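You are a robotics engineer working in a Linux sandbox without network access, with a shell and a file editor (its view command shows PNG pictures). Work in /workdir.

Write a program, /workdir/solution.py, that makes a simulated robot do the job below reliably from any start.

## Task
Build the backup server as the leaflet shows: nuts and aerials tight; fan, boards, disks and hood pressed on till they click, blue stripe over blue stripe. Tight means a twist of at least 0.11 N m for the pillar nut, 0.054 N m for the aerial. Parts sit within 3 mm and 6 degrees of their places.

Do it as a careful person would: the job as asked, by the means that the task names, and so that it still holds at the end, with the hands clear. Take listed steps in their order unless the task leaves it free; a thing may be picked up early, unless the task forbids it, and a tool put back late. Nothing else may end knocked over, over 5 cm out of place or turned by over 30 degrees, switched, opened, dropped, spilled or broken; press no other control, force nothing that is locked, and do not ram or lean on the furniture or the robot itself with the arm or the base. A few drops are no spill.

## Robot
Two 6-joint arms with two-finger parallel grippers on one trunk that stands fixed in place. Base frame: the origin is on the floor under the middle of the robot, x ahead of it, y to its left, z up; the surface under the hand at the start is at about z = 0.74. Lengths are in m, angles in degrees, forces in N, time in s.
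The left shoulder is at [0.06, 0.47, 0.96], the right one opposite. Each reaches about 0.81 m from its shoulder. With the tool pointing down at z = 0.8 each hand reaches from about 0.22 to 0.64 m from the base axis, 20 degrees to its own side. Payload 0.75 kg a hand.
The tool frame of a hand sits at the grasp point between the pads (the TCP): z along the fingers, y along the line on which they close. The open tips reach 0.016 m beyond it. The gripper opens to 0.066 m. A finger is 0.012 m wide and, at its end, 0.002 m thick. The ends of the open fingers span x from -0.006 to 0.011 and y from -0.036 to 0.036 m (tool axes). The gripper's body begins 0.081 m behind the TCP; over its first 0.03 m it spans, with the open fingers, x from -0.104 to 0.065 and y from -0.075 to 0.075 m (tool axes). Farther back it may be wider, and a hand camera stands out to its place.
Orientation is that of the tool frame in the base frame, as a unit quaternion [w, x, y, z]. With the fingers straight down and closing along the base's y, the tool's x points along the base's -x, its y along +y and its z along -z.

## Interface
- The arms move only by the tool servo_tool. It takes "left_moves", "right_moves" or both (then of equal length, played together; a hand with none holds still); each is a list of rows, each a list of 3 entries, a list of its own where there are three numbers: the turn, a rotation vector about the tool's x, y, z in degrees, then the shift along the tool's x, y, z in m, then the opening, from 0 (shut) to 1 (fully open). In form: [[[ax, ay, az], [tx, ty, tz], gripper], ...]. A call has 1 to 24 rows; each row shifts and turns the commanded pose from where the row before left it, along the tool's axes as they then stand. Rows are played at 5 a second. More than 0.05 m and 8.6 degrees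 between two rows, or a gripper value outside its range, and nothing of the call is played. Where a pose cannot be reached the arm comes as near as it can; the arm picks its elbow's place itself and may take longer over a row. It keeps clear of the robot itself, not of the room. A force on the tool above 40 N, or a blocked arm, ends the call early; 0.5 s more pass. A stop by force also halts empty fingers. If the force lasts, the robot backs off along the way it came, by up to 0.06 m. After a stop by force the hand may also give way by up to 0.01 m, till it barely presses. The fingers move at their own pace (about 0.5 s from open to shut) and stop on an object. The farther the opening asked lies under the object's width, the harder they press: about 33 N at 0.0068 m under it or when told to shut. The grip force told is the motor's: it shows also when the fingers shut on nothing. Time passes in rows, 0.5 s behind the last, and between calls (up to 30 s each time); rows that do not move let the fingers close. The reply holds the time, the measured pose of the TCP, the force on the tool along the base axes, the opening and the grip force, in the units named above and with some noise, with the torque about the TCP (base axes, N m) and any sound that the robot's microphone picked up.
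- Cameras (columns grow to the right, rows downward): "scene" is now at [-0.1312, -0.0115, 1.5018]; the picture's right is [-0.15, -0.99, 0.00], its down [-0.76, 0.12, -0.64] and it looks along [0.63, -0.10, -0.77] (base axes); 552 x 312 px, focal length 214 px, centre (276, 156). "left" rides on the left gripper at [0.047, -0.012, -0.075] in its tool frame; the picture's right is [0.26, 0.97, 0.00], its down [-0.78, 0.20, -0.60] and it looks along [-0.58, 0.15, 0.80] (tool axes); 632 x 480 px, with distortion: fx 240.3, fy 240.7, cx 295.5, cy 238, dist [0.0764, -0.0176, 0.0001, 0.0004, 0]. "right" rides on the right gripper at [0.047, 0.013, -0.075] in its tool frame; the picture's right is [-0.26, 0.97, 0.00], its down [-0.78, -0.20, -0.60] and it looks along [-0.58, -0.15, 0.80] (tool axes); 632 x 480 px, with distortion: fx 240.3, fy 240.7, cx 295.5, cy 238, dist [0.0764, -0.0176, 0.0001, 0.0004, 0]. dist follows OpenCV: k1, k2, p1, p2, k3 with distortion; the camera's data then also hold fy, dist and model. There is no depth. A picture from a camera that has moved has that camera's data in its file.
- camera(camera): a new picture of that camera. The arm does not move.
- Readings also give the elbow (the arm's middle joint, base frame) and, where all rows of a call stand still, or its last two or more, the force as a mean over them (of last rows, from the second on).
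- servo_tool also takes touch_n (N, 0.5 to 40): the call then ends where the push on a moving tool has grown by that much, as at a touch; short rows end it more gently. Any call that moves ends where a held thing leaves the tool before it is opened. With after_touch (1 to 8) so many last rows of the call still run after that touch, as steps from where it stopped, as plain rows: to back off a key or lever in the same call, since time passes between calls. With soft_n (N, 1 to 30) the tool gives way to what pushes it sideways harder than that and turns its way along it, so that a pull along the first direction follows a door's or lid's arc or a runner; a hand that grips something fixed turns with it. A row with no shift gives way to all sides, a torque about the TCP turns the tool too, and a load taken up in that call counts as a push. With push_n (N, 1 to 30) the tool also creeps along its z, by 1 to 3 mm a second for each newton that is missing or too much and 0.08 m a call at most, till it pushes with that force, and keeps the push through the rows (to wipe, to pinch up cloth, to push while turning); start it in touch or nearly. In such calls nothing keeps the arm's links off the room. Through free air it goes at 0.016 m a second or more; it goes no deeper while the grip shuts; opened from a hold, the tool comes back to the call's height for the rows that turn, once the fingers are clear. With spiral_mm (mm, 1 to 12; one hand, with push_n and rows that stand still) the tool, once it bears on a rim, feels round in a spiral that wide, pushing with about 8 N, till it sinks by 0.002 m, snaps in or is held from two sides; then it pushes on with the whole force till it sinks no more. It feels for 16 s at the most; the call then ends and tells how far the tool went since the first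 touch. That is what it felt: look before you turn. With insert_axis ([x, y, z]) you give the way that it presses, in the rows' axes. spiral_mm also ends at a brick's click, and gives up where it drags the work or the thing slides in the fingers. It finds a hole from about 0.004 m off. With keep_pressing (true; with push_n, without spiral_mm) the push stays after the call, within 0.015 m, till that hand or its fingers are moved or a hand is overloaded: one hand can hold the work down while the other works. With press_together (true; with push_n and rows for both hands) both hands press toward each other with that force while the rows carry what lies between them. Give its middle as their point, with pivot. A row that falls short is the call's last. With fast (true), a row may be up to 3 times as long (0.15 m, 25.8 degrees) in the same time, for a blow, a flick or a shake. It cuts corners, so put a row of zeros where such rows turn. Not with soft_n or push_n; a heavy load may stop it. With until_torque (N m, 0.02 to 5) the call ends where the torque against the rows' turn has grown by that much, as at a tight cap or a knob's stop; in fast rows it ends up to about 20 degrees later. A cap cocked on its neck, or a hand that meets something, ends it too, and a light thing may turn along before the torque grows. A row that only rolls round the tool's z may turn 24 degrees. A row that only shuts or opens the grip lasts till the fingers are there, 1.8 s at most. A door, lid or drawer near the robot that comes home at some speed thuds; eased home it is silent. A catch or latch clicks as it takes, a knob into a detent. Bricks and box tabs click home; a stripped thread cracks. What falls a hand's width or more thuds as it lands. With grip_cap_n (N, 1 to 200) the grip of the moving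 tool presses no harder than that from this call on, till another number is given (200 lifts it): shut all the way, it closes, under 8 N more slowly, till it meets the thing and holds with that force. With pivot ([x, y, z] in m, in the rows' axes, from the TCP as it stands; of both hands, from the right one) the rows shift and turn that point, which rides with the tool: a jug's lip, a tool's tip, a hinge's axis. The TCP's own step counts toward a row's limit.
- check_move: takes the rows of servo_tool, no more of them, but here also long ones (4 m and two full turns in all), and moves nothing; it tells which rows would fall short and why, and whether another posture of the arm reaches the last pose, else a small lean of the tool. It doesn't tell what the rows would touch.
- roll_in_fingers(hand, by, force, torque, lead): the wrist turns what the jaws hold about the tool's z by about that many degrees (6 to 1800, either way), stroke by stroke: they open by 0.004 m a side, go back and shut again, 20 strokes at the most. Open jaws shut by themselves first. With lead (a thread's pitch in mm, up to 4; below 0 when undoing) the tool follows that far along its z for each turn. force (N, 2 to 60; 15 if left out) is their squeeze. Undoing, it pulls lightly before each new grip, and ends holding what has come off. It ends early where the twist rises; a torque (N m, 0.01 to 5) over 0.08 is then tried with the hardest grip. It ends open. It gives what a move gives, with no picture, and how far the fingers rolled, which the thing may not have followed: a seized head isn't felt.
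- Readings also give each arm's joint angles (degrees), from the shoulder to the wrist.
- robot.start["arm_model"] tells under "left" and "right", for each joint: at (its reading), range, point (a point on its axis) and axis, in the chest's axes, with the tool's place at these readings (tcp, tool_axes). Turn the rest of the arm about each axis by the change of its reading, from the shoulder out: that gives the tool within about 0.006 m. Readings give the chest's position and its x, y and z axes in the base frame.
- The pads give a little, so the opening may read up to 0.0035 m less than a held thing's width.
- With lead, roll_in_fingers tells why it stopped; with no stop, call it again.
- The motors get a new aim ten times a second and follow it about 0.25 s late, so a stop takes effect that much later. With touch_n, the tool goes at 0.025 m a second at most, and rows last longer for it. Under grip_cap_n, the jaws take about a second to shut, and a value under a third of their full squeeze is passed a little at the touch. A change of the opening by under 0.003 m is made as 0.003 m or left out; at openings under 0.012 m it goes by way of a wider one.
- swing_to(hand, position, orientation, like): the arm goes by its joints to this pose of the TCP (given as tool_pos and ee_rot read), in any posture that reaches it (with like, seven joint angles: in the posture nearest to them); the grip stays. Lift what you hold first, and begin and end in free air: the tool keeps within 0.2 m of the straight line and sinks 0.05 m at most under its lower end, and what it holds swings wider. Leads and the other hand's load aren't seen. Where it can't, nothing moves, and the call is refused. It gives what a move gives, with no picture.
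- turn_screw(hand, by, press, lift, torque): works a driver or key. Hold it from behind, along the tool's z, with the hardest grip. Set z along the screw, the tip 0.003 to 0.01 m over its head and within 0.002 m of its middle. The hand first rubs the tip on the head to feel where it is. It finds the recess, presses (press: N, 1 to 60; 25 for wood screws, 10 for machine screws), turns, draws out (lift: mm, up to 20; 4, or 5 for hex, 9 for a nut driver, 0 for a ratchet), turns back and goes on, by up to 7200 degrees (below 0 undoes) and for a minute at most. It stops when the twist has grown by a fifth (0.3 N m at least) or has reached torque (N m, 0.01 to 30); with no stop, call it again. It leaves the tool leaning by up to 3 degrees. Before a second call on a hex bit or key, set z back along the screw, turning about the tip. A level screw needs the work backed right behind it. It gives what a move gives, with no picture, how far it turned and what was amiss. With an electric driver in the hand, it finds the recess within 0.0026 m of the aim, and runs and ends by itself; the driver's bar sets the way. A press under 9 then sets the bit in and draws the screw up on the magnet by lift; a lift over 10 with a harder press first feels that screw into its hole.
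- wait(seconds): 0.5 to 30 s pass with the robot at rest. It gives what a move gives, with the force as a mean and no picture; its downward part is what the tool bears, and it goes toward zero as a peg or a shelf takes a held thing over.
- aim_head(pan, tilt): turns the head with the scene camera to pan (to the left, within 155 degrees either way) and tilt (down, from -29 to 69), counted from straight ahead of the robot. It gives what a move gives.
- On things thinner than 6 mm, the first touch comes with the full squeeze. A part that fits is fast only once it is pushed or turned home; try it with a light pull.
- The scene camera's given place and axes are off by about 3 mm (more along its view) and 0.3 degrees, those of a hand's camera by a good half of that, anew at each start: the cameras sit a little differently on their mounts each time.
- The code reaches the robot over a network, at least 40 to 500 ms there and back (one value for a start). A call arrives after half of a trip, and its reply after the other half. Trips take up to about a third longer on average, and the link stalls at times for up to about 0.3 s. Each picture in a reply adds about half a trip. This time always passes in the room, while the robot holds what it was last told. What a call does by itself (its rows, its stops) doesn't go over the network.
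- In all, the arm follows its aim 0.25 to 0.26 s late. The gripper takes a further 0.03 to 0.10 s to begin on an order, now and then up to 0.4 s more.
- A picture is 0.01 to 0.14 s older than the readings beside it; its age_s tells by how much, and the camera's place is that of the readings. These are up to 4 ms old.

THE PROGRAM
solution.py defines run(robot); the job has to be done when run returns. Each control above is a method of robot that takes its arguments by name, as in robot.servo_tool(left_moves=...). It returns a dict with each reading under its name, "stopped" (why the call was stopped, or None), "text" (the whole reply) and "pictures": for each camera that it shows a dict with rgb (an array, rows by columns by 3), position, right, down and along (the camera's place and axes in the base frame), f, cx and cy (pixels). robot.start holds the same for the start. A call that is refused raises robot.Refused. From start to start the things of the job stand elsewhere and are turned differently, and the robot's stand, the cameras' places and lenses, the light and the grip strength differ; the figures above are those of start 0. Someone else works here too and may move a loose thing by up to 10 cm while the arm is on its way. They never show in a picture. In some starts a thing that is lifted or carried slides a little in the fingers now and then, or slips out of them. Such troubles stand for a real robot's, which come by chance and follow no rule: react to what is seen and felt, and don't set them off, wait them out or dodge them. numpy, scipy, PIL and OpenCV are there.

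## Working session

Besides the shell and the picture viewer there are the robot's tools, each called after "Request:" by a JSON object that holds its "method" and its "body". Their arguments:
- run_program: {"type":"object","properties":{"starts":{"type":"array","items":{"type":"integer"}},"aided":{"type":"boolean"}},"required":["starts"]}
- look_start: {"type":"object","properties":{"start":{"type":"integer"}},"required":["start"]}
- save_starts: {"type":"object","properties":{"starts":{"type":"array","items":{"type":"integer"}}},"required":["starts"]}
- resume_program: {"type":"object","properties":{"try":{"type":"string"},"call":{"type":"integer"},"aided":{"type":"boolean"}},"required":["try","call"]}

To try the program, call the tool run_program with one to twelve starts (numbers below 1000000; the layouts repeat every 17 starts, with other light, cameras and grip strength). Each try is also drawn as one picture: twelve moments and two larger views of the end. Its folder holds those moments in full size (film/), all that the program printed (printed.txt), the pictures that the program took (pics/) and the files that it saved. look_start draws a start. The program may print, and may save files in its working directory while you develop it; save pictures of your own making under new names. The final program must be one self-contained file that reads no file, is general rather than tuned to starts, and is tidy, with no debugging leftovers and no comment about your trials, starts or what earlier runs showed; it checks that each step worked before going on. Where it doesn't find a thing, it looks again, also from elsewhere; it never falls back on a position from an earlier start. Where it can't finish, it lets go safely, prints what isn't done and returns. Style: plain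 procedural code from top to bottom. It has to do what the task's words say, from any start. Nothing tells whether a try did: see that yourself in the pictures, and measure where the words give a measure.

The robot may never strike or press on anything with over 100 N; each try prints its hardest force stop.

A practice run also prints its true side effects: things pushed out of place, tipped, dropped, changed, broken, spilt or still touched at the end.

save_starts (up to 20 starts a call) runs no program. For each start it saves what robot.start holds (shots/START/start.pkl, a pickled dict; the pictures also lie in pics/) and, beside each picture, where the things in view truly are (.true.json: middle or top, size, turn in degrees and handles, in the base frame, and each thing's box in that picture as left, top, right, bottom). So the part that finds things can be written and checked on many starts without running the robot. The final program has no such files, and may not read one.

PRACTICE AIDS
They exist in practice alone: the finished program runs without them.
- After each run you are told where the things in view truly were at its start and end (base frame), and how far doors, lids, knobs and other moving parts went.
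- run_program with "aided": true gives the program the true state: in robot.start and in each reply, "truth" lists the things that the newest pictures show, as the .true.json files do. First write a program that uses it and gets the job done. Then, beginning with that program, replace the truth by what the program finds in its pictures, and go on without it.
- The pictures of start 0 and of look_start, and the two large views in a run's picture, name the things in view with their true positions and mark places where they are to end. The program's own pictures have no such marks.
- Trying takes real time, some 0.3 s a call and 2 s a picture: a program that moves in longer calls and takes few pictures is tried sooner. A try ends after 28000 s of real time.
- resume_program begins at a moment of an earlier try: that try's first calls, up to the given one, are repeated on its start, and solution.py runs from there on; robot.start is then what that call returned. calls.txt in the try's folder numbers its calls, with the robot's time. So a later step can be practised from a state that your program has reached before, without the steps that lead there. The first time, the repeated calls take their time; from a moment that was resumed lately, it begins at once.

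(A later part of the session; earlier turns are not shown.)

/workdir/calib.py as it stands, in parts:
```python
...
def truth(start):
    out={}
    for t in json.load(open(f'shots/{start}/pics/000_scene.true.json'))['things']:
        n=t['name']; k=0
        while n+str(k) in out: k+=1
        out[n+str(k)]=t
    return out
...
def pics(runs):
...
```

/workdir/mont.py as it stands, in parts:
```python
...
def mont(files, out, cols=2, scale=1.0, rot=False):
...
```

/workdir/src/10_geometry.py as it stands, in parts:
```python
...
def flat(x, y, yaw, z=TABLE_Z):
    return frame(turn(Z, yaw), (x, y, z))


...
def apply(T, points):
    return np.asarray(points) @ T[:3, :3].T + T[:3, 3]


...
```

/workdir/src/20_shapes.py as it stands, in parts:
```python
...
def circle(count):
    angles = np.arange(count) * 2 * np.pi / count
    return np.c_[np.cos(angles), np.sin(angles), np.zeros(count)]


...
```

```bash
cd /workdir && cat src/30_vision.py && cat dev.py calib.py models_p.py c_case2.py
```

```text
# ---------------------------------------------------------------- pictures

def make_view(picture):
    image = cv2.GaussianBlur(picture["rgb"].astype(np.float32), (0, 0), 0.6)
    axes = Rotation.from_matrix(np.array([picture["right"], picture["down"], picture["along"]]).T).as_matrix()
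    return dict(rgb=picture["rgb"], image=image, told=frame(axes, picture["position"]),
                focal=np.array([picture["f"], picture.get("fy", picture["f"])]),
                centre=np.array([picture["cx"], picture["cy"]]), dist=np.array(picture.get("dist", [0.0] * 5), float),
                gain=np.percentile(image[::4, ::4].reshape(-1, 3), 88, axis=0) / LOOKS["table"][0])


def project(view, points):
    """Pixels of points that are given in the camera's frame."""
    k1, k2, p1, p2, k3 = view["dist"]
    depth = np.maximum(points[..., 2], 1e-3)
    x, y = points[..., 0] / depth, points[..., 1] / depth
    r2 = np.minimum(x * x + y * y, 3.5)
    scale = 1 + r2 * (k1 + r2 * (k2 + r2 * k3))
    return np.stack([x * scale + 2 * p1 * x * y + p2 * (r2 + 2 * x * x),
                     y * scale + 2 * p2 * x * y + p1 * (r2 + 2 * y * y)], -1) * view["focal"] + view["centre"]


def in_picture(view, pixels, margin=3):
    rows, columns = view["image"].shape[:2]
    return ((pixels >= margin) & (pixels < np.array([columns, rows]) - 1 - margin)).all(-1)


def sample(image, pixels):
    pixels = np.clip(pixels, -1e4, 1e4).astype(np.float32)
    return cv2.remap(image, pixels[..., 0], pixels[..., 1], cv2.INTER_LINEAR, borderMode=cv2.BORDER_REPLICATE)


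def cast(rays, bodies, up):
    """What rays from the camera meet first: depth, colour and how far that may stray.

    bodies: (shape, pose in the camera's frame). up: the vertical in the camera's frame.
    """
    depth = np.full(len(rays), np.inf)
    colour = np.tile(np.array(LOOKS["table"][0], float), (len(rays), 1))
    stray = np.full(len(rays), float(LOOKS["table"][2]))
    for shape, pose in bodies:
        eye = inverse(pose)[:3, 3]
        ways = rays @ pose[:3, :3]
        ways[np.abs(ways) < 1e-9] = 1e-9
        a, b = (shape["low"] - eye) / ways, (shape["high"] - eye) / ways
        near = np.flatnonzero(np.maximum(np.minimum(a, b).max(1), 0) < np.maximum(a, b).min(1))
        if not len(near):
            continue
        normals = shape["planes"][:, :3].astype(np.float32)
        facing = ways[near].astype(np.float32) @ normals.T
        facing[np.abs(facing) < 1e-9] = 1e-9
        reach = -(normals @ eye + shape["planes"][:, 3]).astype(np.float32) / facing
        entries = np.where(facing < 0, reach, -np.inf)
        enter = np.maximum.reduceat(entries, shape["first"], axis=1)
        leave = np.minimum.reduceat(np.where(facing > 0, reach, np.inf), shape["first"], axis=1)
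        enter[(enter > leave) | (enter < 0)] = np.inf
        solid, hit = enter.argmin(1), enter.min(1)
        first = hit < depth[near]
        face = (entries[first] == hit[first, None]).argmax(1)
        level = np.clip(normals[face] @ (up @ pose[:3, :3]), 0, 1)[:, None]
        looks = shape["looks"][solid[first]]
        depth[near[first]] = hit[first]
        colour[near[first]] = looks[:, :3] * level + looks[:, 3:6] * (1 - level)
        stray[near[first]] = looks[:, 6]
    return depth, colour, stray


def visible_edges(view, shape, pose, bodies, up, spacing=4.0, most=500):
    """Edge points of a shape that the picture should show, with the change of colour across each."""
    points, steps, owner = [shape["points"]], [shape["steps"]], [shape["owner"]]
    for i, solid in enumerate(shape["solids"]):
        if solid["seen"] and solid["taper"] is not None:
            outline = rod_outline(solid, inverse(pose)[:3, 3])
            points, steps, owner = points + [outline[0]], steps + [outline[1]], owner + [np.full(len(outline[0]), i)]
    points, steps, owner = np.vstack(points), np.vstack(steps), np.concatenate(owner)
    seen = apply(pose, points)
    pixels = project(view, seen)
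    length = norm(project(view, apply(pose, points + steps)) - pixels)
    length *= in_picture(view, pixels) & (seen[:, 2] > 0.015)
    share = np.minimum(length / max(spacing, length.sum() / (5 * most)), 1)
    keep = np.flatnonzero(np.diff(np.floor(np.cumsum(share)), prepend=0) > 0)
    rays = seen[keep] / seen[keep, 2:]
    clear = cast(rays, bodies, up)[0] > seen[keep, 2] - 0.4 * MM
    keep, rays = keep[clear], rays[clear]
    way = steps[keep] @ pose[:3, :3].T
    way = unit(way - rays * way[:, 2:])
    aside = np.c_[-way[:, 1], way[:, 0], np.zeros(len(way))] / view["focal"][0]
    depth, colour, stray = (v.reshape(4, len(keep), *v.shape[1:]) for v in
                            cast(np.vstack([rays + aside * d for d in (-0.9, 0.9, -3, 3)]), bodies, up))
    change, stray = colour[1] - colour[0], np.hypot(stray[0], stray[1])
    good = norm(change) > 22
    good &= depth[:2].min(0) > seen[keep, 2] * 0.96
    good &= depth[2:].min(0) > seen[keep, 2] * 0.85
    keep = keep[good]
    return dict(points=points[keep], steps=steps[keep], owner=owner[keep], change=change[good] * view["gain"],
                signed=norm(change[good]) > 1.9 * stray[good])


def edge_pixels(view, edges, pose):
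    pixels = project(view, apply(pose, edges["points"]))
    way = unit(project(view, apply(pose, edges["points"] + 0.2 * edges["steps"])) - pixels)
    return pixels, np.c_[-way[:, 1], way[:, 0]]


def edge_answer(edges, slope):
    """How well colour slopes (edge, trial, rgb) agree with the change expected at each edge; 1 is in full."""
    size = norm(edges["change"])[:, None]
    along = np.einsum("etc,ec->et", slope, edges["change"]) / size
    along = np.where(edges["signed"][:, None], along, np.abs(along))
    return np.maximum(along, 0) ** 2 / (norm(slope) + 1e-6) / (0.12 * size + 5)


def find_edges(view, edges, pose, reach):
    """Adds to `edges` the best few places across each at which the picture shows such a change."""
    pixels, normals = edge_pixels(view, edges, pose)
    offsets = np.arange(-reach - 1, reach + 1.01, 0.5)
    line = pixels[:, None] + offsets[:, None] * normals[:, None]
    way = np.c_[normals[:, 1], -normals[:, 0]][:, None]
    profile = sum(sample(view["image"], line + way * d) for d in (-1.0, 0.0, 1.0)) / 3
    answer = edge_answer(edges, profile[:, 2:] - profile[:, :-2])
    left, middle, right = answer[:, :-2], answer[:, 1:-1], answer[:, 2:]
    peaks = np.where((middle > left) & (middle >= right) & (middle > 0.25), middle, 0)
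    places = offsets[2:-2] + 0.25 * (left - right) / np.minimum(left + right - 2 * middle, -1e-6)
    best = np.argsort(-peaks, axis=1)[:, :4]
    strength = np.take_along_axis(peaks, best, 1)
    edges.update(pixels=pixels, normals=normals, places=np.take_along_axis(places, best, 1),
                 strength=np.tanh(strength) * np.sqrt(strength / (strength[:, :1] + 1e-9)))


def edge_misfit(view, edges, pose, width):
    """Each edge's distance to its likeliest match, its weight, and how a twist of the shape changes that distance."""
    seen = apply(pose, edges["points"])
    pixels = project(view, seen)
    gaps = edges["places"] - ((pixels - edges["pixels"]) * edges["normals"]).sum(1)[:, None]
    weights = edges["strength"] / (1 + (gaps / width) ** 2) ** 2
    best = weights.argmax(1)[:, None]
    slope = np.stack([((project(view, seen + axis * 1e-5) - pixels) * edges["normals"]).sum(1) / 1e-5
                      for axis in pose[:3, :3].T], 1)
    return (np.take_along_axis(gaps, best, 1)[:, 0], np.take_along_axis(weights, best, 1)[:, 0],
            np.c_[slope, np.cross(edges["points"], slope)])


def slopes(view):
    """Colour slopes along the columns and the rows, smoothed for a coarse search."""
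    if "slopes" not in view:
        smooth = cv2.GaussianBlur(view["image"], (0, 0), 0.9)
        view["slopes"] = [cv2.Sobel(smooth, cv2.CV_32F, dx, 1 - dx, scale=0.18) for dx in (1, 0)]
    return view["slopes"]


def score_poses(view, edges, poses, most=130):
    """For each pose of the shape, the share of its edges that the picture bears out."""
    edges = {key: value[::max(1, len(value) // most)] for key, value in edges.items()}
    scores = []
    for batch in np.array_split(np.asarray(poses, np.float32), len(poses) // 1500 + 1):
        seen = np.einsum("tij,ej->eti", batch[:, :3, :3], edges["points"], optimize=True) + batch[:, :3, 3]
        pixels = project(view, seen)
        way = np.einsum("tij,ej->eti", batch[:, :3, :3], edges["steps"], optimize=True)
        way = unit(way[..., :2] - seen[..., :2] * way[..., 2:] / seen[..., 2:])
        across, down = (sample(slope, pixels) for slope in slopes(view))
        answer = edge_answer(edges, down * way[..., :1] - across * way[..., 1:])
        scores.append((np.tanh(answer) * in_picture(view, pixels)).mean(0))
    return np.concatenate(scores)


def moved_poses(pose, twists):
    steps = np.tile(np.eye(4), (len(twists), 1, 1))
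    steps[:, :3, :3] = Rotation.from_rotvec(twists[:, 3:]).as_matrix()
    steps[:, :3, 3] = twists[:, :3]
    return pose @ steps


def likely_twists(view, edges, pose, doubt, count=4):
    """Tries a grid over the three ways in which the doubt moves the edges most, and gives the best few twists."""
    values, vectors = np.linalg.eigh(doubt)
    root = vectors * np.sqrt(np.maximum(values, 0))
    pixels, normals = edge_pixels(view, edges, pose)
    effect = np.stack([((project(view, apply(pose @ from_twist(way * 0.01), edges["points"])) - pixels) * normals).sum(1)
                       for way in root.T], 1) * 100
    sizes, ways = np.linalg.svd(effect / np.sqrt(len(effect)), full_matrices=False)[1:]
    pitch = max(1.3, (np.prod(np.maximum(6 * sizes[:3], 1.3)) / 9000) ** (1 / 3))
    axes = [np.arange(-int(3 * size / pitch), int(3 * size / pitch) + 1) * pitch for size in sizes[:3]]
    grid = np.stack(np.meshgrid(*axes), -1).reshape(-1, 3)
    grid = grid[norm(grid / sizes[:3]) <= 3.01]
    twists = (grid / sizes[:3]) @ ways[:3] @ root.T
    scores = score_poses(view, edges, moved_poses(pose, twists)) - 0.004 * norm(grid / sizes[:3]) ** 2
    best = []
    while len(best) < count and scores.max() > (0.8 * top if best else -1):
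        i = scores.argmax()
        top = top if best else scores[i]
        best.append(twists[i])
        scores[norm(grid - grid[i]) < 2.2 * pitch] = -1
    return best


def settle_twist(view, edges, pose, twist, trust, reach):
    """Pulls the shape's edges onto the picture's. Gives the twist, what the picture says about it, and the share found."""
    find_edges(view, edges, pose @ from_twist(twist), reach)
    worth = min(1.0, 150 / len(edges["points"])) / 0.7 ** 2
    for width in [w for w in (4, 3, 2, 1.5, 1.2, 1, 1) if w < reach]:
        gaps, weights, slope = edge_misfit(view, edges, pose @ from_twist(twist), width)
        told = slope.T @ (slope * weights[:, None]) * worth
        twist = twist + np.linalg.solve(told + trust, slope.T @ (weights * gaps) * worth - trust @ twist)
    return twist, told, weights.mean()


def fit_shape(view, shape, pose, doubt, bodies, up):
    """Finds a shape near `pose` (camera frame), with `doubt` the covariance of the twist that takes it to the truth."""
    edges = visible_edges(view, shape, pose, bodies + [(shape, pose)], up, spacing=3.0)
    if len(edges["points"]) < 12:
        return None
    trust = np.linalg.inv(doubt)
    trials = [settle_twist(view, dict(edges), pose, twist, trust, 5) for twist in likely_twists(view, edges, pose, doubt)]
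    twist = max(trials, key=lambda t: t[2] - 0.003 * t[0] @ trust @ t[0])[0]
    found = pose @ from_twist(twist)
    edges = visible_edges(view, shape, found, bodies + [(shape, found)], up, spacing=3.0)
    if len(edges["points"]) < 12:
        return None
    twist, told, share = settle_twist(view, edges, pose, twist, trust, 3)
    return dict(twist=twist, told=told, share=share, edges=edges, pose=pose @ from_twist(twist),
                surprise=np.sqrt(twist @ trust @ twist))
import sys, json, glob, pickle, os
sys.path.insert(0,'/workdir')
for _f in sorted(glob.glob('/workdir/src/[1-3]*.py')): exec(compile(open(_f).read(),_f,'exec'))
np.set_printoptions(precision=3, suppress=True, linewidth=200)
def loadpic(f):
    c=json.load(open(f+'.json')); c['rgb']=cv2.imread(f+'.png')[...,::-1].copy(); return c
def draw(view, items, scale=2, box=None, width=1.0):
    im=cv2.resize(view['rgb'][...,::-1],None,fx=scale,fy=scale,interpolation=cv2.INTER_CUBIC)
    for e,pose in items:
        if not len(e['points']): continue
        px=project(view,apply(pose,e['points']))
        w=edge_misfit(view,e,pose,width)[1] if 'places' in e else np.ones(len(px))
        for p,ww in zip(px,w):
            cv2.circle(im,tuple(int(v) for v in np.round((p+0.5)*scale*8-4)),8,(0,255,0) if ww>0.3 else (255,0,255),-1,cv2.LINE_AA,3)
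    if box: im=im[int(box[1]*scale):int(box[3]*scale),int(box[0]*scale):int(box[2]*scale)]
    return im
from mont import mont
from dev import *
from base_explore import reading
import time
MOUNT={'left':frame(turn([-0.54422, -0.41868, 1.26413],1),np.array([47.05,-12.49,-74.65])*MM),'right':frame(turn([-0.44837, -0.58196, 1.75971],1),np.array([47.19,12.24,-75.77])*MM)}
def fingers(h,w): return [(FINGERS[s],inverse(MOUNT[h])@shift(y=s*w/2)) for s in (-1,1)]
def truth(start):
    out={}
    for t in json.load(open(f'shots/{start}/pics/000_scene.true.json'))['things']:
        n=t['name']; k=0
        while n+str(k) in out: k+=1
        out[n+str(k)]=t
    return out
def tpose(t,z=None): return flat(*t['centre'][:2],t['yaw']*DEG,t['foot_top_z'][0] if z is None else z)
def pics(runs):
    out=[]
    for run in runs:
        st=int(run.split('start')[1])
        for l in pickle.load(open(f'runs/{run}/log.pkl','rb')):
            h=l[0]
            if h=='scene': continue
            v=make_view(l[2]['pictures'][h]); v.update(h=h,w=l[1][h+'_width'],start=st,run=run,read=reading(l[1],h),cmd=l[3],cam=v['told']); out.append(v)
    return out
def camdoubt(v,T,a=2*DEG,b=5*MM):
    A=adjoint(inverse(T)@v['cam']); return A@np.diag([b**2]*3+[a**2]*3)@A.T
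def others(v,name,pose,T,SH):
    C=pose@inverse(T); tr=truth(v['start']); out=[]
    for n,t in tr.items():
        if n!=name and n[:-1] in SH and t['tilt']==0: out.append((SH[n[:-1]],C@tpose(t)))
    return out
def calibrate(build,P,items,SH={},iters=6,fixed=(),prior=3.0,minshare=0.35,first=(2*DEG,5*MM),fixR=None):
    """items: list of [view,name,T_world,pose or None]"""
    names=[n for n in P if n not in fixed]; P0=dict(P)
    for it in range(iters):
        shape=make_shape(build(P)); H=np.eye(len(names))/prior**2*0.2; b=np.zeros(len(names))
        base=build(P); M=np.array([[s['middle'],s['half']] for s in base])
        dM=[(np.array([[s['middle'],s['half']] for s in build({**P,n:P[n]+0.01})])-M)/0.01 for n in names]
        sh=[]
        for item in items:
            v,name,T,pose=item[:4]
            if pose is None: pose=inverse(v['cam'])@T; D=camdoubt(v,T,*first)
            else: D=np.diag([(2*MM)**2]*3+[(1*DEG)**2]*3)*(1 if it<3 else 0.3)
            if fixR and item[3] is not None:
                pose=frame((inverse(v['cam'])@T)[:3,:3],pose[:3,3]); D=np.diag([(2*MM)**2]*3+[fixR**2]*2+[DEG**2])
            f=fit_shape(v,shape,pose,D,fingers(v['h'],v['w'])+others(v,name,pose,T,SH),v['cam'][2,:3])
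            item[4:]=[f]
            if f is None: continue
            if f['share']>minshare: item[3]=f['pose']
            if f['share']<minshare or len(f['edges']['points'])<40: item[3]=None; continue
            sh.append(f['share']); e=f['edges']
            wd=3 if it<iters/3 else 1.8 if it<iters*2/3 else 1
            find_edges(v,e,f['pose'],8 if it<iters/2 else 3)
            g,w,J=edge_misfit(v,e,f['pose'],wd)
            u=(e['points']-M[e['owner'],0])/M[e['owner'],1]
            Jp=np.stack([((d[e['owner'],0]+u*d[e['owner'],1])*J[:,:3]).sum(1) for d in dM],1)
            A=J.T@(J*w[:,None])+np.linalg.inv(D)*(0.02 if not fixR else np.array([0.001]*3+[1,1,.01])); B=J.T@(Jp*w[:,None])
            H+=Jp.T@(Jp*w[:,None])-B.T@np.linalg.solve(A,B); b+=Jp.T@(w*g)-B.T@np.linalg.solve(A,J.T@(w*g))
        d=np.linalg.solve(H,b); 
        for n,x in zip(names,d): P[n]=round(P[n]+float(np.clip(x*1.3,-1.5,1.5)),2)
        print(it,len(sh),'/',len(items),'share',np.round(np.mean(sh),3),'step',np.abs(d).max().round(2),flush=True)
    sd=np.sqrt(np.diag(np.linalg.inv(H)))
    print(P); print('loose',{n:round(float(x),2) for n,x in zip(names,sd) if x>0.2})
def show(items,idx,out='v/a.png',box=(60,0,540,280),scale=2,cols=2):
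    mont([draw(items[i][0],[(items[i][4]['edges'],items[i][4]['pose'])] if items[i][4] else [],scale,box) for i in idx],out,cols,1)
from dev import *
def case(p):
    s =block(0,0,98.5,73.5,0,p['base_z'],'black')
    s+=fence(0,0,p['wall_a'],p['wall_b'],p['wall_t'],p['base_z'],p['wall_z'],'black')
    s+=block(0,0,p['wall_a']-p['wall_t'],p['wall_b']-p['wall_t'],p['base_z']-1,p['pcb_z'],'board',False)
    s+=block(p['st_x'],-73.5,p['str_a'],0.2,p['str_0'],p['str_1'],'blue')
    s+=block(p['g_x'],p['g_y'],p['so_a'],p['so_a'],p['pcb_z'],p['g_z']-0.1,'black')
    s+=block(p['g_x'],p['g_y'],p['g_a'],p['g_a'],p['g_z']-0.2,p['g_z'],'gold')
    for i in (-1,1):
        for j in (-1,1):
            s+=block(p['g_x']+i*(p['so_a']-1.5),p['g_y']+j*(p['so_a']-6),1.5,6,p['g_z'],p['gu_z'],'black',False)
            s+=block(p['g_x']+i*(p['so_a']-6),p['g_y']+j*(p['so_a']-1.5),6,1.5,p['g_z'],p['gu_z'],'black',False)
        s+=rod(p['g_x'],p['g_y']+i*p['st_b'],4.3,p['pcb_z'],p['hex_z'],'brass',False)
        s+=rod(p['g_x'],p['g_y']+i*p['st_b'],p['st_r'],p['hex_z'],p['st_z'],'steel')
    for n in ('m0','m1'): s+=fence(p[n+'_x'],p['m_y'],p['m_a'],p['m_b'],p['m_t'],p['pcb_z'],p['m_z'],'white')
    s+=fence(p['w_x'],p['w_y'],p['w_a'],p['w_b'],p['w_t'],p['pcb_z'],p['w_z'],'blue')
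    for n in ('b0','b1'): s+=fence(p[n+'_x'],p['b_y'],p['b_a'],p['b_b'],p['b_t'],p['pcb_z'],p['b_z'],'black')
    return s
P=dict(base_z=8,wall_a=95,wall_b=70,wall_t=3,wall_z=20,pcb_z=9,st_x=0,str_a=25,str_0=1.5,str_1=6.5,g_x=-33,g_y=0,so_a=22.5,g_z=13,g_a=15,gu_z=17,st_b=44,hex_z=18,st_r=2,st_z=31,
 m0_x=-80,m1_x=14,m_y=0,m_a=4,m_b=38,m_t=2.5,m_z=18,w_x=-68,w_y=-56,w_a=18,w_b=4.4,w_t=2.5,w_z=18,b0_x=46,b1_x=78,b_y=0,b_a=8,b_b=53,b_t=3,b_z=31)
from calib import *
from models_p import *
P={'base_z': 6.78, 'wall_a': 94.58, 'wall_b': 69.6, 'wall_t': 2.05, 'wall_z': 18.52, 'pcb_z': 9.4, 'st_x': 0, 'str_a': 29.44, 'str_0': 2.88, 'str_1': 7.54, 'g_x': -32.98, 'g_y': -0.04, 'so_a': 22.27, 'g_z': 14.0, 'g_a': 15.18, 'gu_z': 17.0, 'st_b': 44.1, 'hex_z': 18.89, 'st_r': 2, 'st_z': 29.91, 'm0_x': -79.16, 'm1_x': 13.12, 'm_y': -0.04, 'm_a': 4.78, 'm_b': 37.72, 'm_t': 2.46, 'm_z': 16.54, 'w_x': -68.09, 'w_y': -55.17, 'w_a': 17.77, 'w_b': 4.73, 'w_t': 2.37, 'w_z': 16.58, 'b0_x': 45.15, 'b1_x': 77.16, 'b_y': -0.09, 'b_a': 7.87, 'b_b': 53.22, 'b_t': 2.65, 'b_z': 26.54}
V=pics(['005_start0','006_start6','006_start10'])
V=[v for k,v in enumerate(V) if k>29 or k<6]
items=[[v,'server case0',tpose(truth(v['start'])['server case0']),None] for v in V]
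calibrate(case,P,items,iters=3,minshare=0.35,fixed=('st_r','st_x','gu_z'))
pickle.dump([(dict((k,i[0][k]) for k in ('h','run','read','cmd','told')),i[2],i[3],i[4]['told'] if i[4] else None) for i in items],open('casefits.pkl','wb'))
```

```bash
cd /workdir && cat base_explore.py && cat solution.py | tail -80 && cat mont.py truth_tab.py && cat kerr.py
```

```text
import numpy as np, cv2, pickle, time, os
from scipy.spatial.transform import Rotation as Rot
np.set_printoptions(precision=4, suppress=True, linewidth=200)
SHOULDER = {'left': np.array([0.06, 0.47, 0.96]), 'right': np.array([0.06, -0.47, 0.96])}
UPPER, ELBOW0, FORE, HAND = np.hypot(0.0595, 0.3), np.arctan2(0.0595, 0.3), 0.3, 0.1998
def rz(a): c, s = np.cos(a), np.sin(a); return np.array([[c, -s, 0], [s, c, 0], [0, 0, 1.]])
def ry(a): c, s = np.cos(a), np.sin(a); return np.array([[c, 0, s], [0, 1., 0], [-s, 0, c]])
def rx(a): c, s = np.cos(a), np.sin(a); return np.array([[1., 0, 0], [0, c, -s], [0, s, c]])
def mk(R=np.eye(3), p=(0, 0, 0)):
    T = np.eye(4); T[:3, :3] = R; T[:3, 3] = p; return T
inv = np.linalg.inv
def fk(h, q):
    a1, a2 = q[1] + ELBOW0, q[1] + q[2]
    w = rz(q[0]) @ [UPPER*np.sin(a1) + FORE*np.sin(a2), 0, UPPER*np.cos(a1) + FORE*np.cos(a2)]
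    R = rz(q[0]) @ ry(a2) @ rz(q[3]) @ ry(q[4]) @ rz(q[5])
    return mk(R, SHOULDER[h] + w + HAND*R[:, 2])
def ik(h, T):
    w = T[:3, 3] - HAND*T[:3, 2] - SHOULDER[h]
    d = np.linalg.norm(w)
    bend = np.arccos(np.clip((d*d - UPPER**2 - FORE**2)/(2*UPPER*FORE), -1, 1))
    a1 = np.arctan2(np.hypot(w[0], w[1]), w[2]) - np.arctan2(FORE*np.sin(bend), UPPER + FORE*np.cos(bend))
    q0 = np.arctan2(w[1], w[0])
    M = (rz(q0) @ ry(a1 + bend)).T @ T[:3, :3]
    return np.array([q0, a1 - ELBOW0, bend + ELBOW0, np.arctan2(M[1, 2], M[0, 2]), np.arccos(np.clip(M[2, 2], -1, 1)), np.arctan2(M[2, 1], -M[2, 0])])
def reading(r, h):
    q = r[h+'_ee_rot']
    return mk(Rot.from_quat([q[1], q[2], q[3], q[0]]).as_matrix(), r[h+'_tool_pos'])
DOWN = np.diag([-1., 1, -1])
def ori(yaw=0, pitch=0, roll=0):
    return Rot.from_euler('ZYX', [yaw, -pitch, roll], degrees=True).as_matrix() @ DOWN
def row(A, B, g):
    D = inv(A) @ B
    return [np.degrees(Rot.from_matrix(D[:3, :3]).as_rotvec()).tolist(), D[:3, 3].tolist(), g]
def interp(A, B, step=0.04, ang=8):
    rv = Rot.from_matrix(A[:3, :3].T @ B[:3, :3]).as_rotvec()
    n = max(1, int(np.ceil(max(np.linalg.norm(B[:3, 3]-A[:3, 3])/step, np.degrees(np.linalg.norm(rv))/ang))))
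    return [mk(A[:3, :3] @ Rot.from_rotvec(rv*k/n).as_matrix(), A[:3, 3] + (B[:3, 3]-A[:3, 3])*k/n) for k in range(1, n+1)]
class S: pass
def init(robot):
    S.robot = robot; S.r = robot.start; S.log = []; S.mlog = []
    S.cmd = {h: reading(S.r, h) for h in SHOULDER}; S.g = {h: 1.0 for h in SHOULDER}
def play(h, poses, g=None, **kw):
    if g is not None: S.g[h] = g
    rows = []
    for P in poses:
        rows.append(row(S.cmd[h], P, S.g[h])); S.cmd[h] = P
    for k in range(0, len(rows), 24):
        S.r = S.robot.servo_tool(**{h+'_moves': rows[k:k+24]}, **kw)
    S.mlog.append((h, S.cmd[h], S.r))
    return S.r
def go(h, p, R, g=None, quiet=False, **kw):
    T = mk(R, p)
    w = np.linalg.norm(T[:3, 3] - HAND*T[:3, 2] - SHOULDER[h])
    if w > 0.598:
        print('skip', p, round(w, 3)); return False
    play(h, interp(S.cmd[h], T), g, **kw)
    M = reading(S.r, h)
    if not quiet: print('go', h, np.round(p,4), 'w %.3f' % w, 'err', np.round((M[:3,3]-p)*1000, 1), 'dq', np.round(np.degrees(ik(h, M)-ik(h, T)), 2), S.r['stopped'] or '', [v for k,v in S.r.items() if 'reach' in k] or '')
    return True
def shot(h):
    c = S.robot.camera(camera=h)
    S.log.append((h, S.r, c, S.cmd.get(h)))
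def look(h, target, dist, yaw, pitch, back=0.03, g=None):
    R = ori(yaw, pitch)
    p = np.array(target) - R @ [back, 0, dist]
    if go(h, p, R, g): shot(h)
def save():
    pickle.dump(S.log, open('log.pkl', 'wb')); pickle.dump(S.mlog, open('mlog.pkl', 'wb'))
    T = np.eye(4); T[:3, :3] = R; T[:3, 3] = p; return T
inv = np.linalg.inv
def fk(h, q):
    a1, a2 = q[1] + ELBOW0, q[1] + q[2]
    w = rz(q[0]) @ [UPPER*np.sin(a1) + FORE*np.sin(a2), 0, UPPER*np.cos(a1) + FORE*np.cos(a2)]
    R = rz(q[0]) @ ry(a2) @ rz(q[3]) @ ry(q[4]) @ rz(q[5])
    return mk(R, SHOULDER[h] + w + HAND*R[:, 2])
def ik(h, T):
    w = T[:3, 3] - HAND*T[:3, 2] - SHOULDER[h]
    d = np.linalg.norm(w)
    bend = np.arccos(np.clip((d*d - UPPER**2 - FORE**2)/(2*UPPER*FORE), -1, 1))
    a1 = np.arctan2(np.hypot(w[0], w[1]), w[2]) - np.arctan2(FORE*np.sin(bend), UPPER + FORE*np.cos(bend))
    q0 = np.arctan2(w[1], w[0])
    M = (rz(q0) @ ry(a1 + bend)).T @ T[:3, :3]
    return np.array([q0, a1 - ELBOW0, bend + ELBOW0, np.arctan2(M[1, 2], M[0, 2]), np.arccos(np.clip(M[2, 2], -1, 1)), np.arctan2(M[2, 1], -M[2, 0])])
def reading(r, h):
    q = r[h+'_ee_rot']
    return mk(Rot.from_quat([q[1], q[2], q[3], q[0]]).as_matrix(), r[h+'_tool_pos'])
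DOWN = np.diag([-1., 1, -1])
def ori(yaw=0, pitch=0, roll=0):
    return Rot.from_euler('ZYX', [yaw, -pitch, roll], degrees=True).as_matrix() @ DOWN
def row(A, B, g):
    D = inv(A) @ B
    return [np.degrees(Rot.from_matrix(D[:3, :3]).as_rotvec()).tolist(), D[:3, 3].tolist(), g]
def interp(A, B, step=0.04, ang=8):
    rv = Rot.from_matrix(A[:3, :3].T @ B[:3, :3]).as_rotvec()
    n = max(1, int(np.ceil(max(np.linalg.norm(B[:3, 3]-A[:3, 3])/step, np.degrees(np.linalg.norm(rv))/ang))))
    return [mk(A[:3, :3] @ Rot.from_rotvec(rv*k/n).as_matrix(), A[:3, 3] + (B[:3, 3]-A[:3, 3])*k/n) for k in range(1, n+1)]
class S: pass
def init(robot):
    S.robot = robot; S.r = robot.start; S.log = []; S.mlog = []
    S.cmd = {h: reading(S.r, h) for h in SHOULDER}; S.g = {h: 1.0 for h in SHOULDER}
def play(h, poses, g=None, **kw):
    if g is not None: S.g[h] = g
    rows = []
    for P in poses:
        rows.append(row(S.cmd[h], P, S.g[h])); S.cmd[h] = P
    for k in range(0, len(rows), 24):
        S.r = S.robot.servo_tool(**{h+'_moves': rows[k:k+24]}, **kw)
    S.mlog.append((h, S.cmd[h], S.r))
    return S.r
def go(h, p, R, g=None, quiet=False, **kw):
    T = mk(R, p)
    w = np.linalg.norm(T[:3, 3] - HAND*T[:3, 2] - SHOULDER[h])
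    if w > 0.598:
        print('skip', p, round(w, 3)); return False
    play(h, interp(S.cmd[h], T), g, **kw)
    M = reading(S.r, h)
    if not quiet: print('go', h, np.round(p,4), 'w %.3f' % w, 'err', np.round((M[:3,3]-p)*1000, 1), 'dq', np.round(np.degrees(ik(h, M)-ik(h, T)), 2), S.r['stopped'] or '', [v for k,v in S.r.items() if 'reach' in k] or '')
    return True
def shot(h):
    c = S.robot.camera(camera=h)
    S.log.append((h, S.r, c, S.cmd.get(h)))
def look(h, target, dist, yaw, pitch, back=0.03, g=None):
    R = ori(yaw, pitch)
    p = np.array(target) - R @ [back, 0, dist]
    if go(h, p, R, g): shot(h)
def save():
    pickle.dump(S.log, open('log.pkl', 'wb')); pickle.dump(S.mlog, open('mlog.pkl', 'wb'))
def run(robot):
    init(robot)
    rng=np.random.default_rng(1)
    c=np.array(robot.start['truth'][0]['centre'])
    for h,o,park in (('right','left',[0.28,0.40,1.05]),('left','right',[0.28,-0.40,1.05])):
        go(o,park,ori(),quiet=True)
        sg=1 if h=='right' else -1
        go(h,[0.33,-0.03*sg,0.97],ori(),quiet=True)
        n=0
        while n<22:
            yaw=sg*(-30+n*7+rng.uniform(-20,20)); pitch=rng.uniform(-5,30); 
            R=ori(yaw,pitch,rng.uniform(-10,10))
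            t=c+[rng.uniform(-.06,.06),rng.uniform(-.08,.08),0]
            p=t-R@[0.025,0,rng.uniform(0.06,0.16)]
            if p[2]<0.825 or (p[1]<c[1]-0.03 and p[2]<0.87) or (p[1]>c[1]+0.06 and p[2]<0.86): continue
            q=ik(h,mk(R,p))
            if np.linalg.norm(p-HAND*R[:,2]-SHOULDER[h])>0.585 or abs(q[5])>2.9 or q[4]>2.1: continue
            go(h,p,R,g=[1,1,1,0.75,1,0.5,1,0.25,1,0.0,1][n%11],quiet=True); shot(h); n+=1
        go(h,[0.33,-0.03*sg,0.97],ori(),g=1,quiet=True)
    shot('scene')
    save()
import sys, cv2, numpy as np
def mont(files, out, cols=2, scale=1.0, rot=False):
    ims=[cv2.imread(f) if isinstance(f,str) else f for f in files]
    if rot: ims=[i[::-1,::-1] for i in ims]
    ims=[cv2.resize(i,None,fx=scale,fy=scale,interpolation=cv2.INTER_CUBIC) for i in ims]
    h=max(i.shape[0] for i in ims); w=max(i.shape[1] for i in ims)
    rows=(len(ims)+cols-1)//cols
    M=np.zeros((rows*h,cols*w,3),np.uint8)
    for k,i in enumerate(ims):
        M[(k//cols)*h:(k//cols)*h+i.shape[0],(k%cols)*w:(k%cols)*w+i.shape[1]]=i
    cv2.imwrite(out,M)
if __name__=='__main__':
    mont(sys.argv[4:],sys.argv[1],int(sys.argv[2]),float(sys.argv[3]))
def crops(run, items, out, cols=2, scale=2.0):
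    ims=[]
    for it in items:
        n,box=(it,None) if isinstance(it,str) else it
        im=cv2.imread(f'runs/{run}/pics/{n}.png')
        if box: im=im[box[1]:box[3],box[0]:box[2]]
        ims.append(im)
    mont(ims,out,cols,scale)
import json,sys,pickle
for s in range(17):
    t=json.load(open(f'shots/{s}/pics/000_scene.true.json'))
    d=pickle.load(open(f'shots/{s}/start.pkl','rb'))
    print('== start',s, d['left_tool_pos'], d['right_tool_pos'], d['head pan, tilt'], d['pictures']['scene']['position'], d['chest position'])
    for th in t['things']:
        print('  %-15s'%th['name'],th['centre'],th['yaw'],th['tilt'],th['size'] if s==0 else '', {k:v for k,v in th.items() if k not in ('name','centre','yaw','tilt','size','box','foot_top_z')} or '')
from calib import *
from base_explore import ik,fk,SHOULDER,UPPER,ELBOW0,FORE,HAND,rz,ry
from scipy.optimize import least_squares
D=[x for x in pickle.load(open('casefits.pkl','rb')) if x[2] is not None and x[0]['run']!='005_start0']
def grav(q):
    R0=rz(q[0]); e=R0@ry(q[1])@[0.0595,0,0.3]; R2=R0@ry(q[1]+q[2]); w=e+R2@[0,0,0.3]; R3=R2@rz(q[3]); R4=R3@ry(q[4]); R5=R4@rz(q[5])
    ms=[(0.8,e*0.7,1),(0.75,e+(w-e)*0.55,2),(0.95,w+R5@[0,0,0.085],4)]
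    ax=[Z,R0[:,1],R0[:,1],R2[:,2],R3[:,1],R4[:,2]]; pt=[0*Z,0*Z,e,w,w,w]
    return np.array([sum(m*np.cross(c-pt[j],-9.81*Z)@ax[j] for m,c,k in ms if k>=j or (k==4)) for j in range(6)])
groups=sorted({(x[0]['run'],x[0]['h']) for x in D}); runs=sorted({x[0]['run'] for x in D})
for src in ('told','read'):
 for mode in (0,1,2,3):
  rows=[]
  for v,T,pose,H in D:
    h=v['h']; qr=ik(h,v['told']@inverse(MOUNT[h]) if src=='told' else v['read']); rows.append((h,groups.index((v['run'],h)),runs.index(v['run']),qr,grav(qr),np.sign(ik(h,v['cmd'])-ik(h,v['read'])),T,pose))
  n0=19
  def res(x,full=False):
    out=[]
    for h,g,r,q,tau,sg,T,pose in rows:
        a=x[n0+6+15*g:][:15]; c=x[n0+3*r:][:3]
        qq=q+a[:6]*DEG+(mode>0)*x[:6]*tau*DEG+(mode>1)*(x[6:12]*sg*DEG+x[12:18]*np.sign(tau.round(3))*DEG)
        C=shift(*(a[12:15]*MM*(mode>2)))@fk(h,qq)@MOUNT[h]@from_twist(np.r_[a[6:9]*MM,a[9:12]*DEG])
        Ct=T@from_twist(np.r_[c[0]*MM,c[1]*MM,x[18]*MM,0,0,c[2]*DEG])@inverse(pose)
        E1,E2=C@inverse(MOUNT[h]),Ct@inverse(MOUNT[h])
        out.append(np.r_[(E1-E2)[:3,3]/MM,to_twist(E1@inverse(E2))[3:]/DEG*3])
    if full: return np.array(out)
    pri=np.r_[[5]*6,[1]*12,2,[.4,.4,.3]*2,([3]*6+[1.5,1.5,2]+[.2]*3+[5]*3)*4]
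    return np.r_[np.ravel(out),x/pri*0.5]
  r=least_squares(res,np.zeros(n0+6+60),loss='soft_l1'); R=res(r.x,True)
  print(src,mode,'rms',(np.sqrt((R**2).mean(0))/[1,1,1,3,3,3]).round(2),'sag',r.x[:6].round(2),'bl',r.x[6:12].round(2),r.x[12:18].round(2),'z',r.x[18].round(1))
  if mode in(1,3) and src=='told':
    for g in range(4): print('   ',groups[g],r.x[n0+6+15*g:][:15].round(2))
```

View /workdir/start0/pics/000_scene.png

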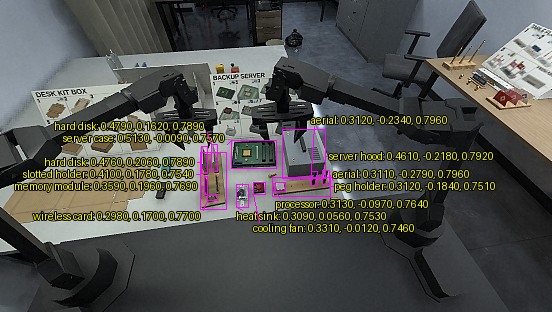

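```bash
cd /workdir && ls runs runs/005_start0 runs/005_start0/pics | head -150; python3 truth_tab.py | head -40
```

```text
runs:
002_start1
003_start0
004_start0
005_start0
006_start10
006_start6

runs/005_start0:
calls.txt
film
film.png
log.pkl
mlog.pkl
pics
printed.txt
solution.py

runs/005_start0/pics:
000_left.json
000_left.png
000_right.json
000_right.png
000_scene.json
000_scene.png
003_right.json
003_right.png
006_right.json
006_right.png
008_right.json
008_right.png
010_right.json
010_right.png
013_right.json
013_right.png
015_right.json
015_right.png
019_right.json
019_right.png
021_right.json
021_right.png
024_right.json
024_right.png
026_right.json
026_right.png
030_right.json
030_right.png
032_right.json
032_right.png
034_right.json
034_right.png
037_right.json
037_right.png
039_right.json
039_right.png
042_right.json
042_right.png
044_right.json
044_right.png
046_right.json
046_right.png
049_right.json
049_right.png
051_right.json
051_right.png
054_right.json
054_right.png
058_left.json
058_left.png
060_left.json
060_left.png
062_left.json
062_left.png
065_left.json
065_left.png
067_left.json
067_left.png
069_left.json
069_left.png
072_left.json
072_left.png
074_scene.json
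074_scene.png
== start 0 [0.3205, 0.1493, 1.047] [0.2734, -0.0926, 1.0778] [-8.7, 50.3] [-0.1312 -0.0115  1.5018] [0.0001, 0.0, 0.9599]
  server case     [0.513, -0.009, 0.757] -96.0 0 [0.197, 0.147, 0.033] 
  processor       [0.313, -0.097, 0.764] -91.0 0 [0.038, 0.038, 0.005] 
  heat sink       [0.309, 0.056, 0.753] -94.0 0 [0.046, 0.104, 0.026] 
  pillar nut      [0.382, -0.076, 0.747] 24.0 82 [0.016, 0.016, 0.034] 
  pillar nut      [0.234, -0.302, 0.747] -164.0 82 [0.016, 0.016, 0.034] 
  cooling fan     [0.331, -0.012, 0.746] -92.0 0 [0.046, 0.046, 0.012] 
  memory module   [0.359, 0.196, 0.769] -85.0 0 [0.004, 0.07, 0.03] 
  memory module   [0.363, 0.153, 0.769] -85.0 0 [0.004, 0.07, 0.03] 
  wireless card   [0.298, 0.17, 0.77] -85.0 0 [0.03, 0.004, 0.032] 
  hard disk       [0.476, 0.206, 0.789] -85.0 0 [0.01, 0.1, 0.07] 
  hard disk       [0.479, 0.162, 0.789] -85.0 0 [0.01, 0.1, 0.07] 
  server hood     [0.461, -0.218, 0.792] -2.0 0 [0.197, 0.147, 0.104] 
  aerial          [0.312, -0.234, 0.796] -91.0 0 [0.014, 0.014, 0.085] 
  aerial          [0.311, -0.279, 0.796] -91.0 0 [0.014, 0.014, 0.085] 
  slotted holder  [0.41, 0.178, 0.754] -85.0 0 [0.09, 0.265, 0.028] 
  peg holder      [0.312, -0.184, 0.751] -91.0 0 [0.23, 0.05, 0.022] 
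== start 1 [0.3258, 0.1393, 1.0504] [0.3349, -0.1093, 0.9769] [-15.1, 46.8] [-0.1299 -0.0208  1.5065] [-0.0002, -0.0, 0.96]
  server case     [0.557, -0.016, 0.757] -83.0 0  
  processor       [0.338, -0.078, 0.764] -98.0 0  
  heat sink       [0.387, 0.008, 0.753] -95.0 0  
  pillar nut      [0.323, -0.147, 0.761] 60.0 82  
  pillar nut      [0.353, -0.249, 0.747] -175.0 83  
  cooling fan     [0.372, 0.125, 0.746] -19.0 0  
  memory module   [0.462, 0.257, 0.769] -95.0 0  
  memory module   [0.458, 0.213, 0.769] -95.0 0  
  wireless card   [0.397, 0.241, 0.77] -95.0 0  
  hard disk       [0.578, 0.247, 0.789] -95.0 0  
  hard disk       [0.575, 0.203, 0.789] -95.0 0  
  server hood     [0.524, -0.247, 0.792] 2.0 0  
  aerial          [0.319, -0.214, 0.796] -98.0 0  
  aerial          [0.312, -0.258, 0.796] -98.0 0  
  peg holder      [0.326, -0.164, 0.751] -98.0 0  
  slotted holder  [0.509, 0.231, 0.754] -95.0 0  
== start 2 [0.3518, 0.2262, 1.0438] [0.3406, -0.0914, 1.0293] [10.7, 45.1] [-0.1271  0.0151  1.509 ] [0.0, -0.0, 0.96]
  server case     [0.599, 0.05, 0.757] 0.0 0  
  processor       [0.357, -0.026, 0.764] -88.0 0  
  heat sink       [0.442, 0.122, 0.753] -6.0 0  
  pillar nut      [0.567, 0.16, 0.747] 75.0 82  
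  pillar nut      [0.338, 0.152, 0.747] -118.0 82  
```

```bash
cd /workdir && python3 - <<'E'
from calib import *
V=pics(['005_start0'])
ims=[]
for k,v in enumerate(V):
    im=v['rgb'][0:300,40:600,::-1].copy()
    cv2.putText(im,str(k),(5,290),0,1,(0,255,255),2)
    ims.append(im)
mont(ims[6:28],'v/a.png',4,0.85)
print(len(V))
E
```

```text
28
```

View /workdir/v/a.png

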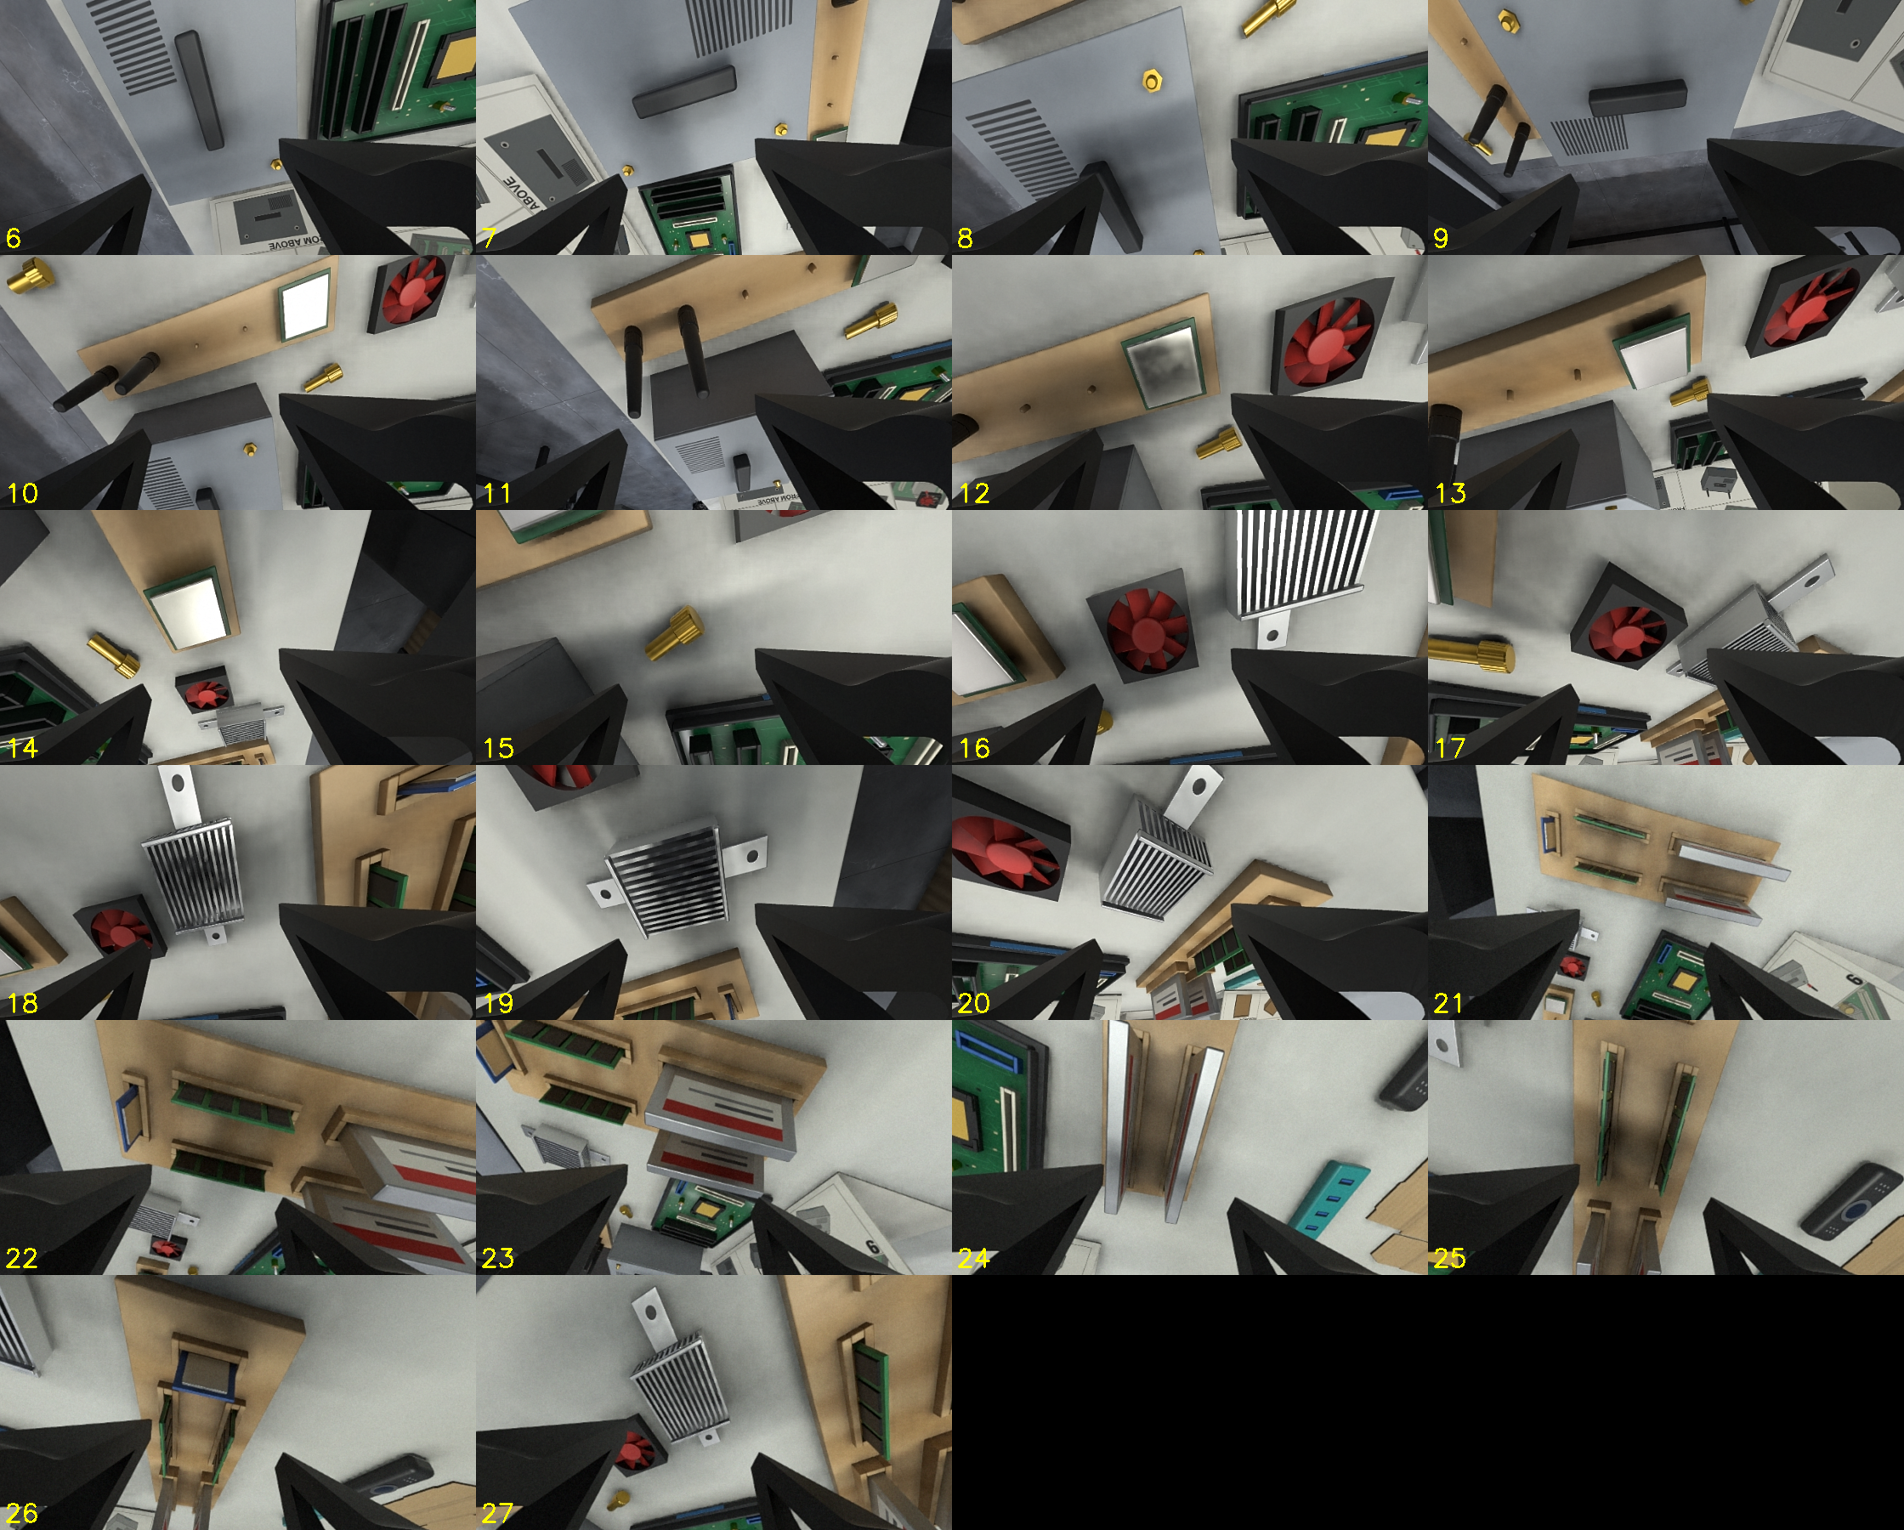

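```bash
cd /workdir && cat > lay.py <<'E'
from calib import *
def layout_image(things,label='',extra=None,sc=700):
    W,H=int(0.9*sc),int(0.62*sc)
    im=np.full((H,W,3),255,np.uint8)
    px=lambda p:(int((0.5-p[1])*sc),int((0.75-p[0])*sc))
    for sy,c in((0.47,(255,0,0)),(-0.47,(0,0,255))):
        for r in(0.59,0.675): cv2.circle(im,px((0.06,sy)),int(r*sc),c,1,cv2.LINE_AA)
    for t in things:
        n=t['name']; a,b=np.array(t['size'][:2])/2
        T=flat(*t['centre'][:2],t['yaw']*DEG)
        col={'server case':(0,120,0),'cooling fan':(0,0,200),'pillar nut':(0,160,220),'server hood':(120,120,120)}.get(n,(0,0,0))
        if n=='pillar nut':
            cv2.circle(im,px(t['centre']),int(0.017*sc),col,2); continue
        cv2.polylines(im,[np.array([px(p) for p in apply(T,[[a,b,0],[-a,b,0],[-a,-b,0],[a,-b,0]])])],True,col,1,cv2.LINE_AA)
        if n=='server case':
            for y in(-.044,.044): cv2.circle(im,px(apply(T,[-.033,y,0])),3,col,-1)
            cv2.line(im,px(apply(T,[-.03,-b,0])),px(apply(T,[.03,-b,0])),(255,0,0),3)
        if n=='server hood': cv2.line(im,px(apply(T,[-.03,-b,0])),px(apply(T,[.03,-b,0])),(255,0,0),3)
    cv2.putText(im,label,(5,25),0,0.8,(0,0,0),2); cv2.rectangle(im,(0,0),(W-1,H-1),(0,0,0),1)
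    return im
if __name__=='__main__':
    mont([layout_image(list(truth(s).values()),str(s),sc=540) for s in range(17)],'v/a.png',4,1)
E
python3 lay.py
```

```text
(no output)
```

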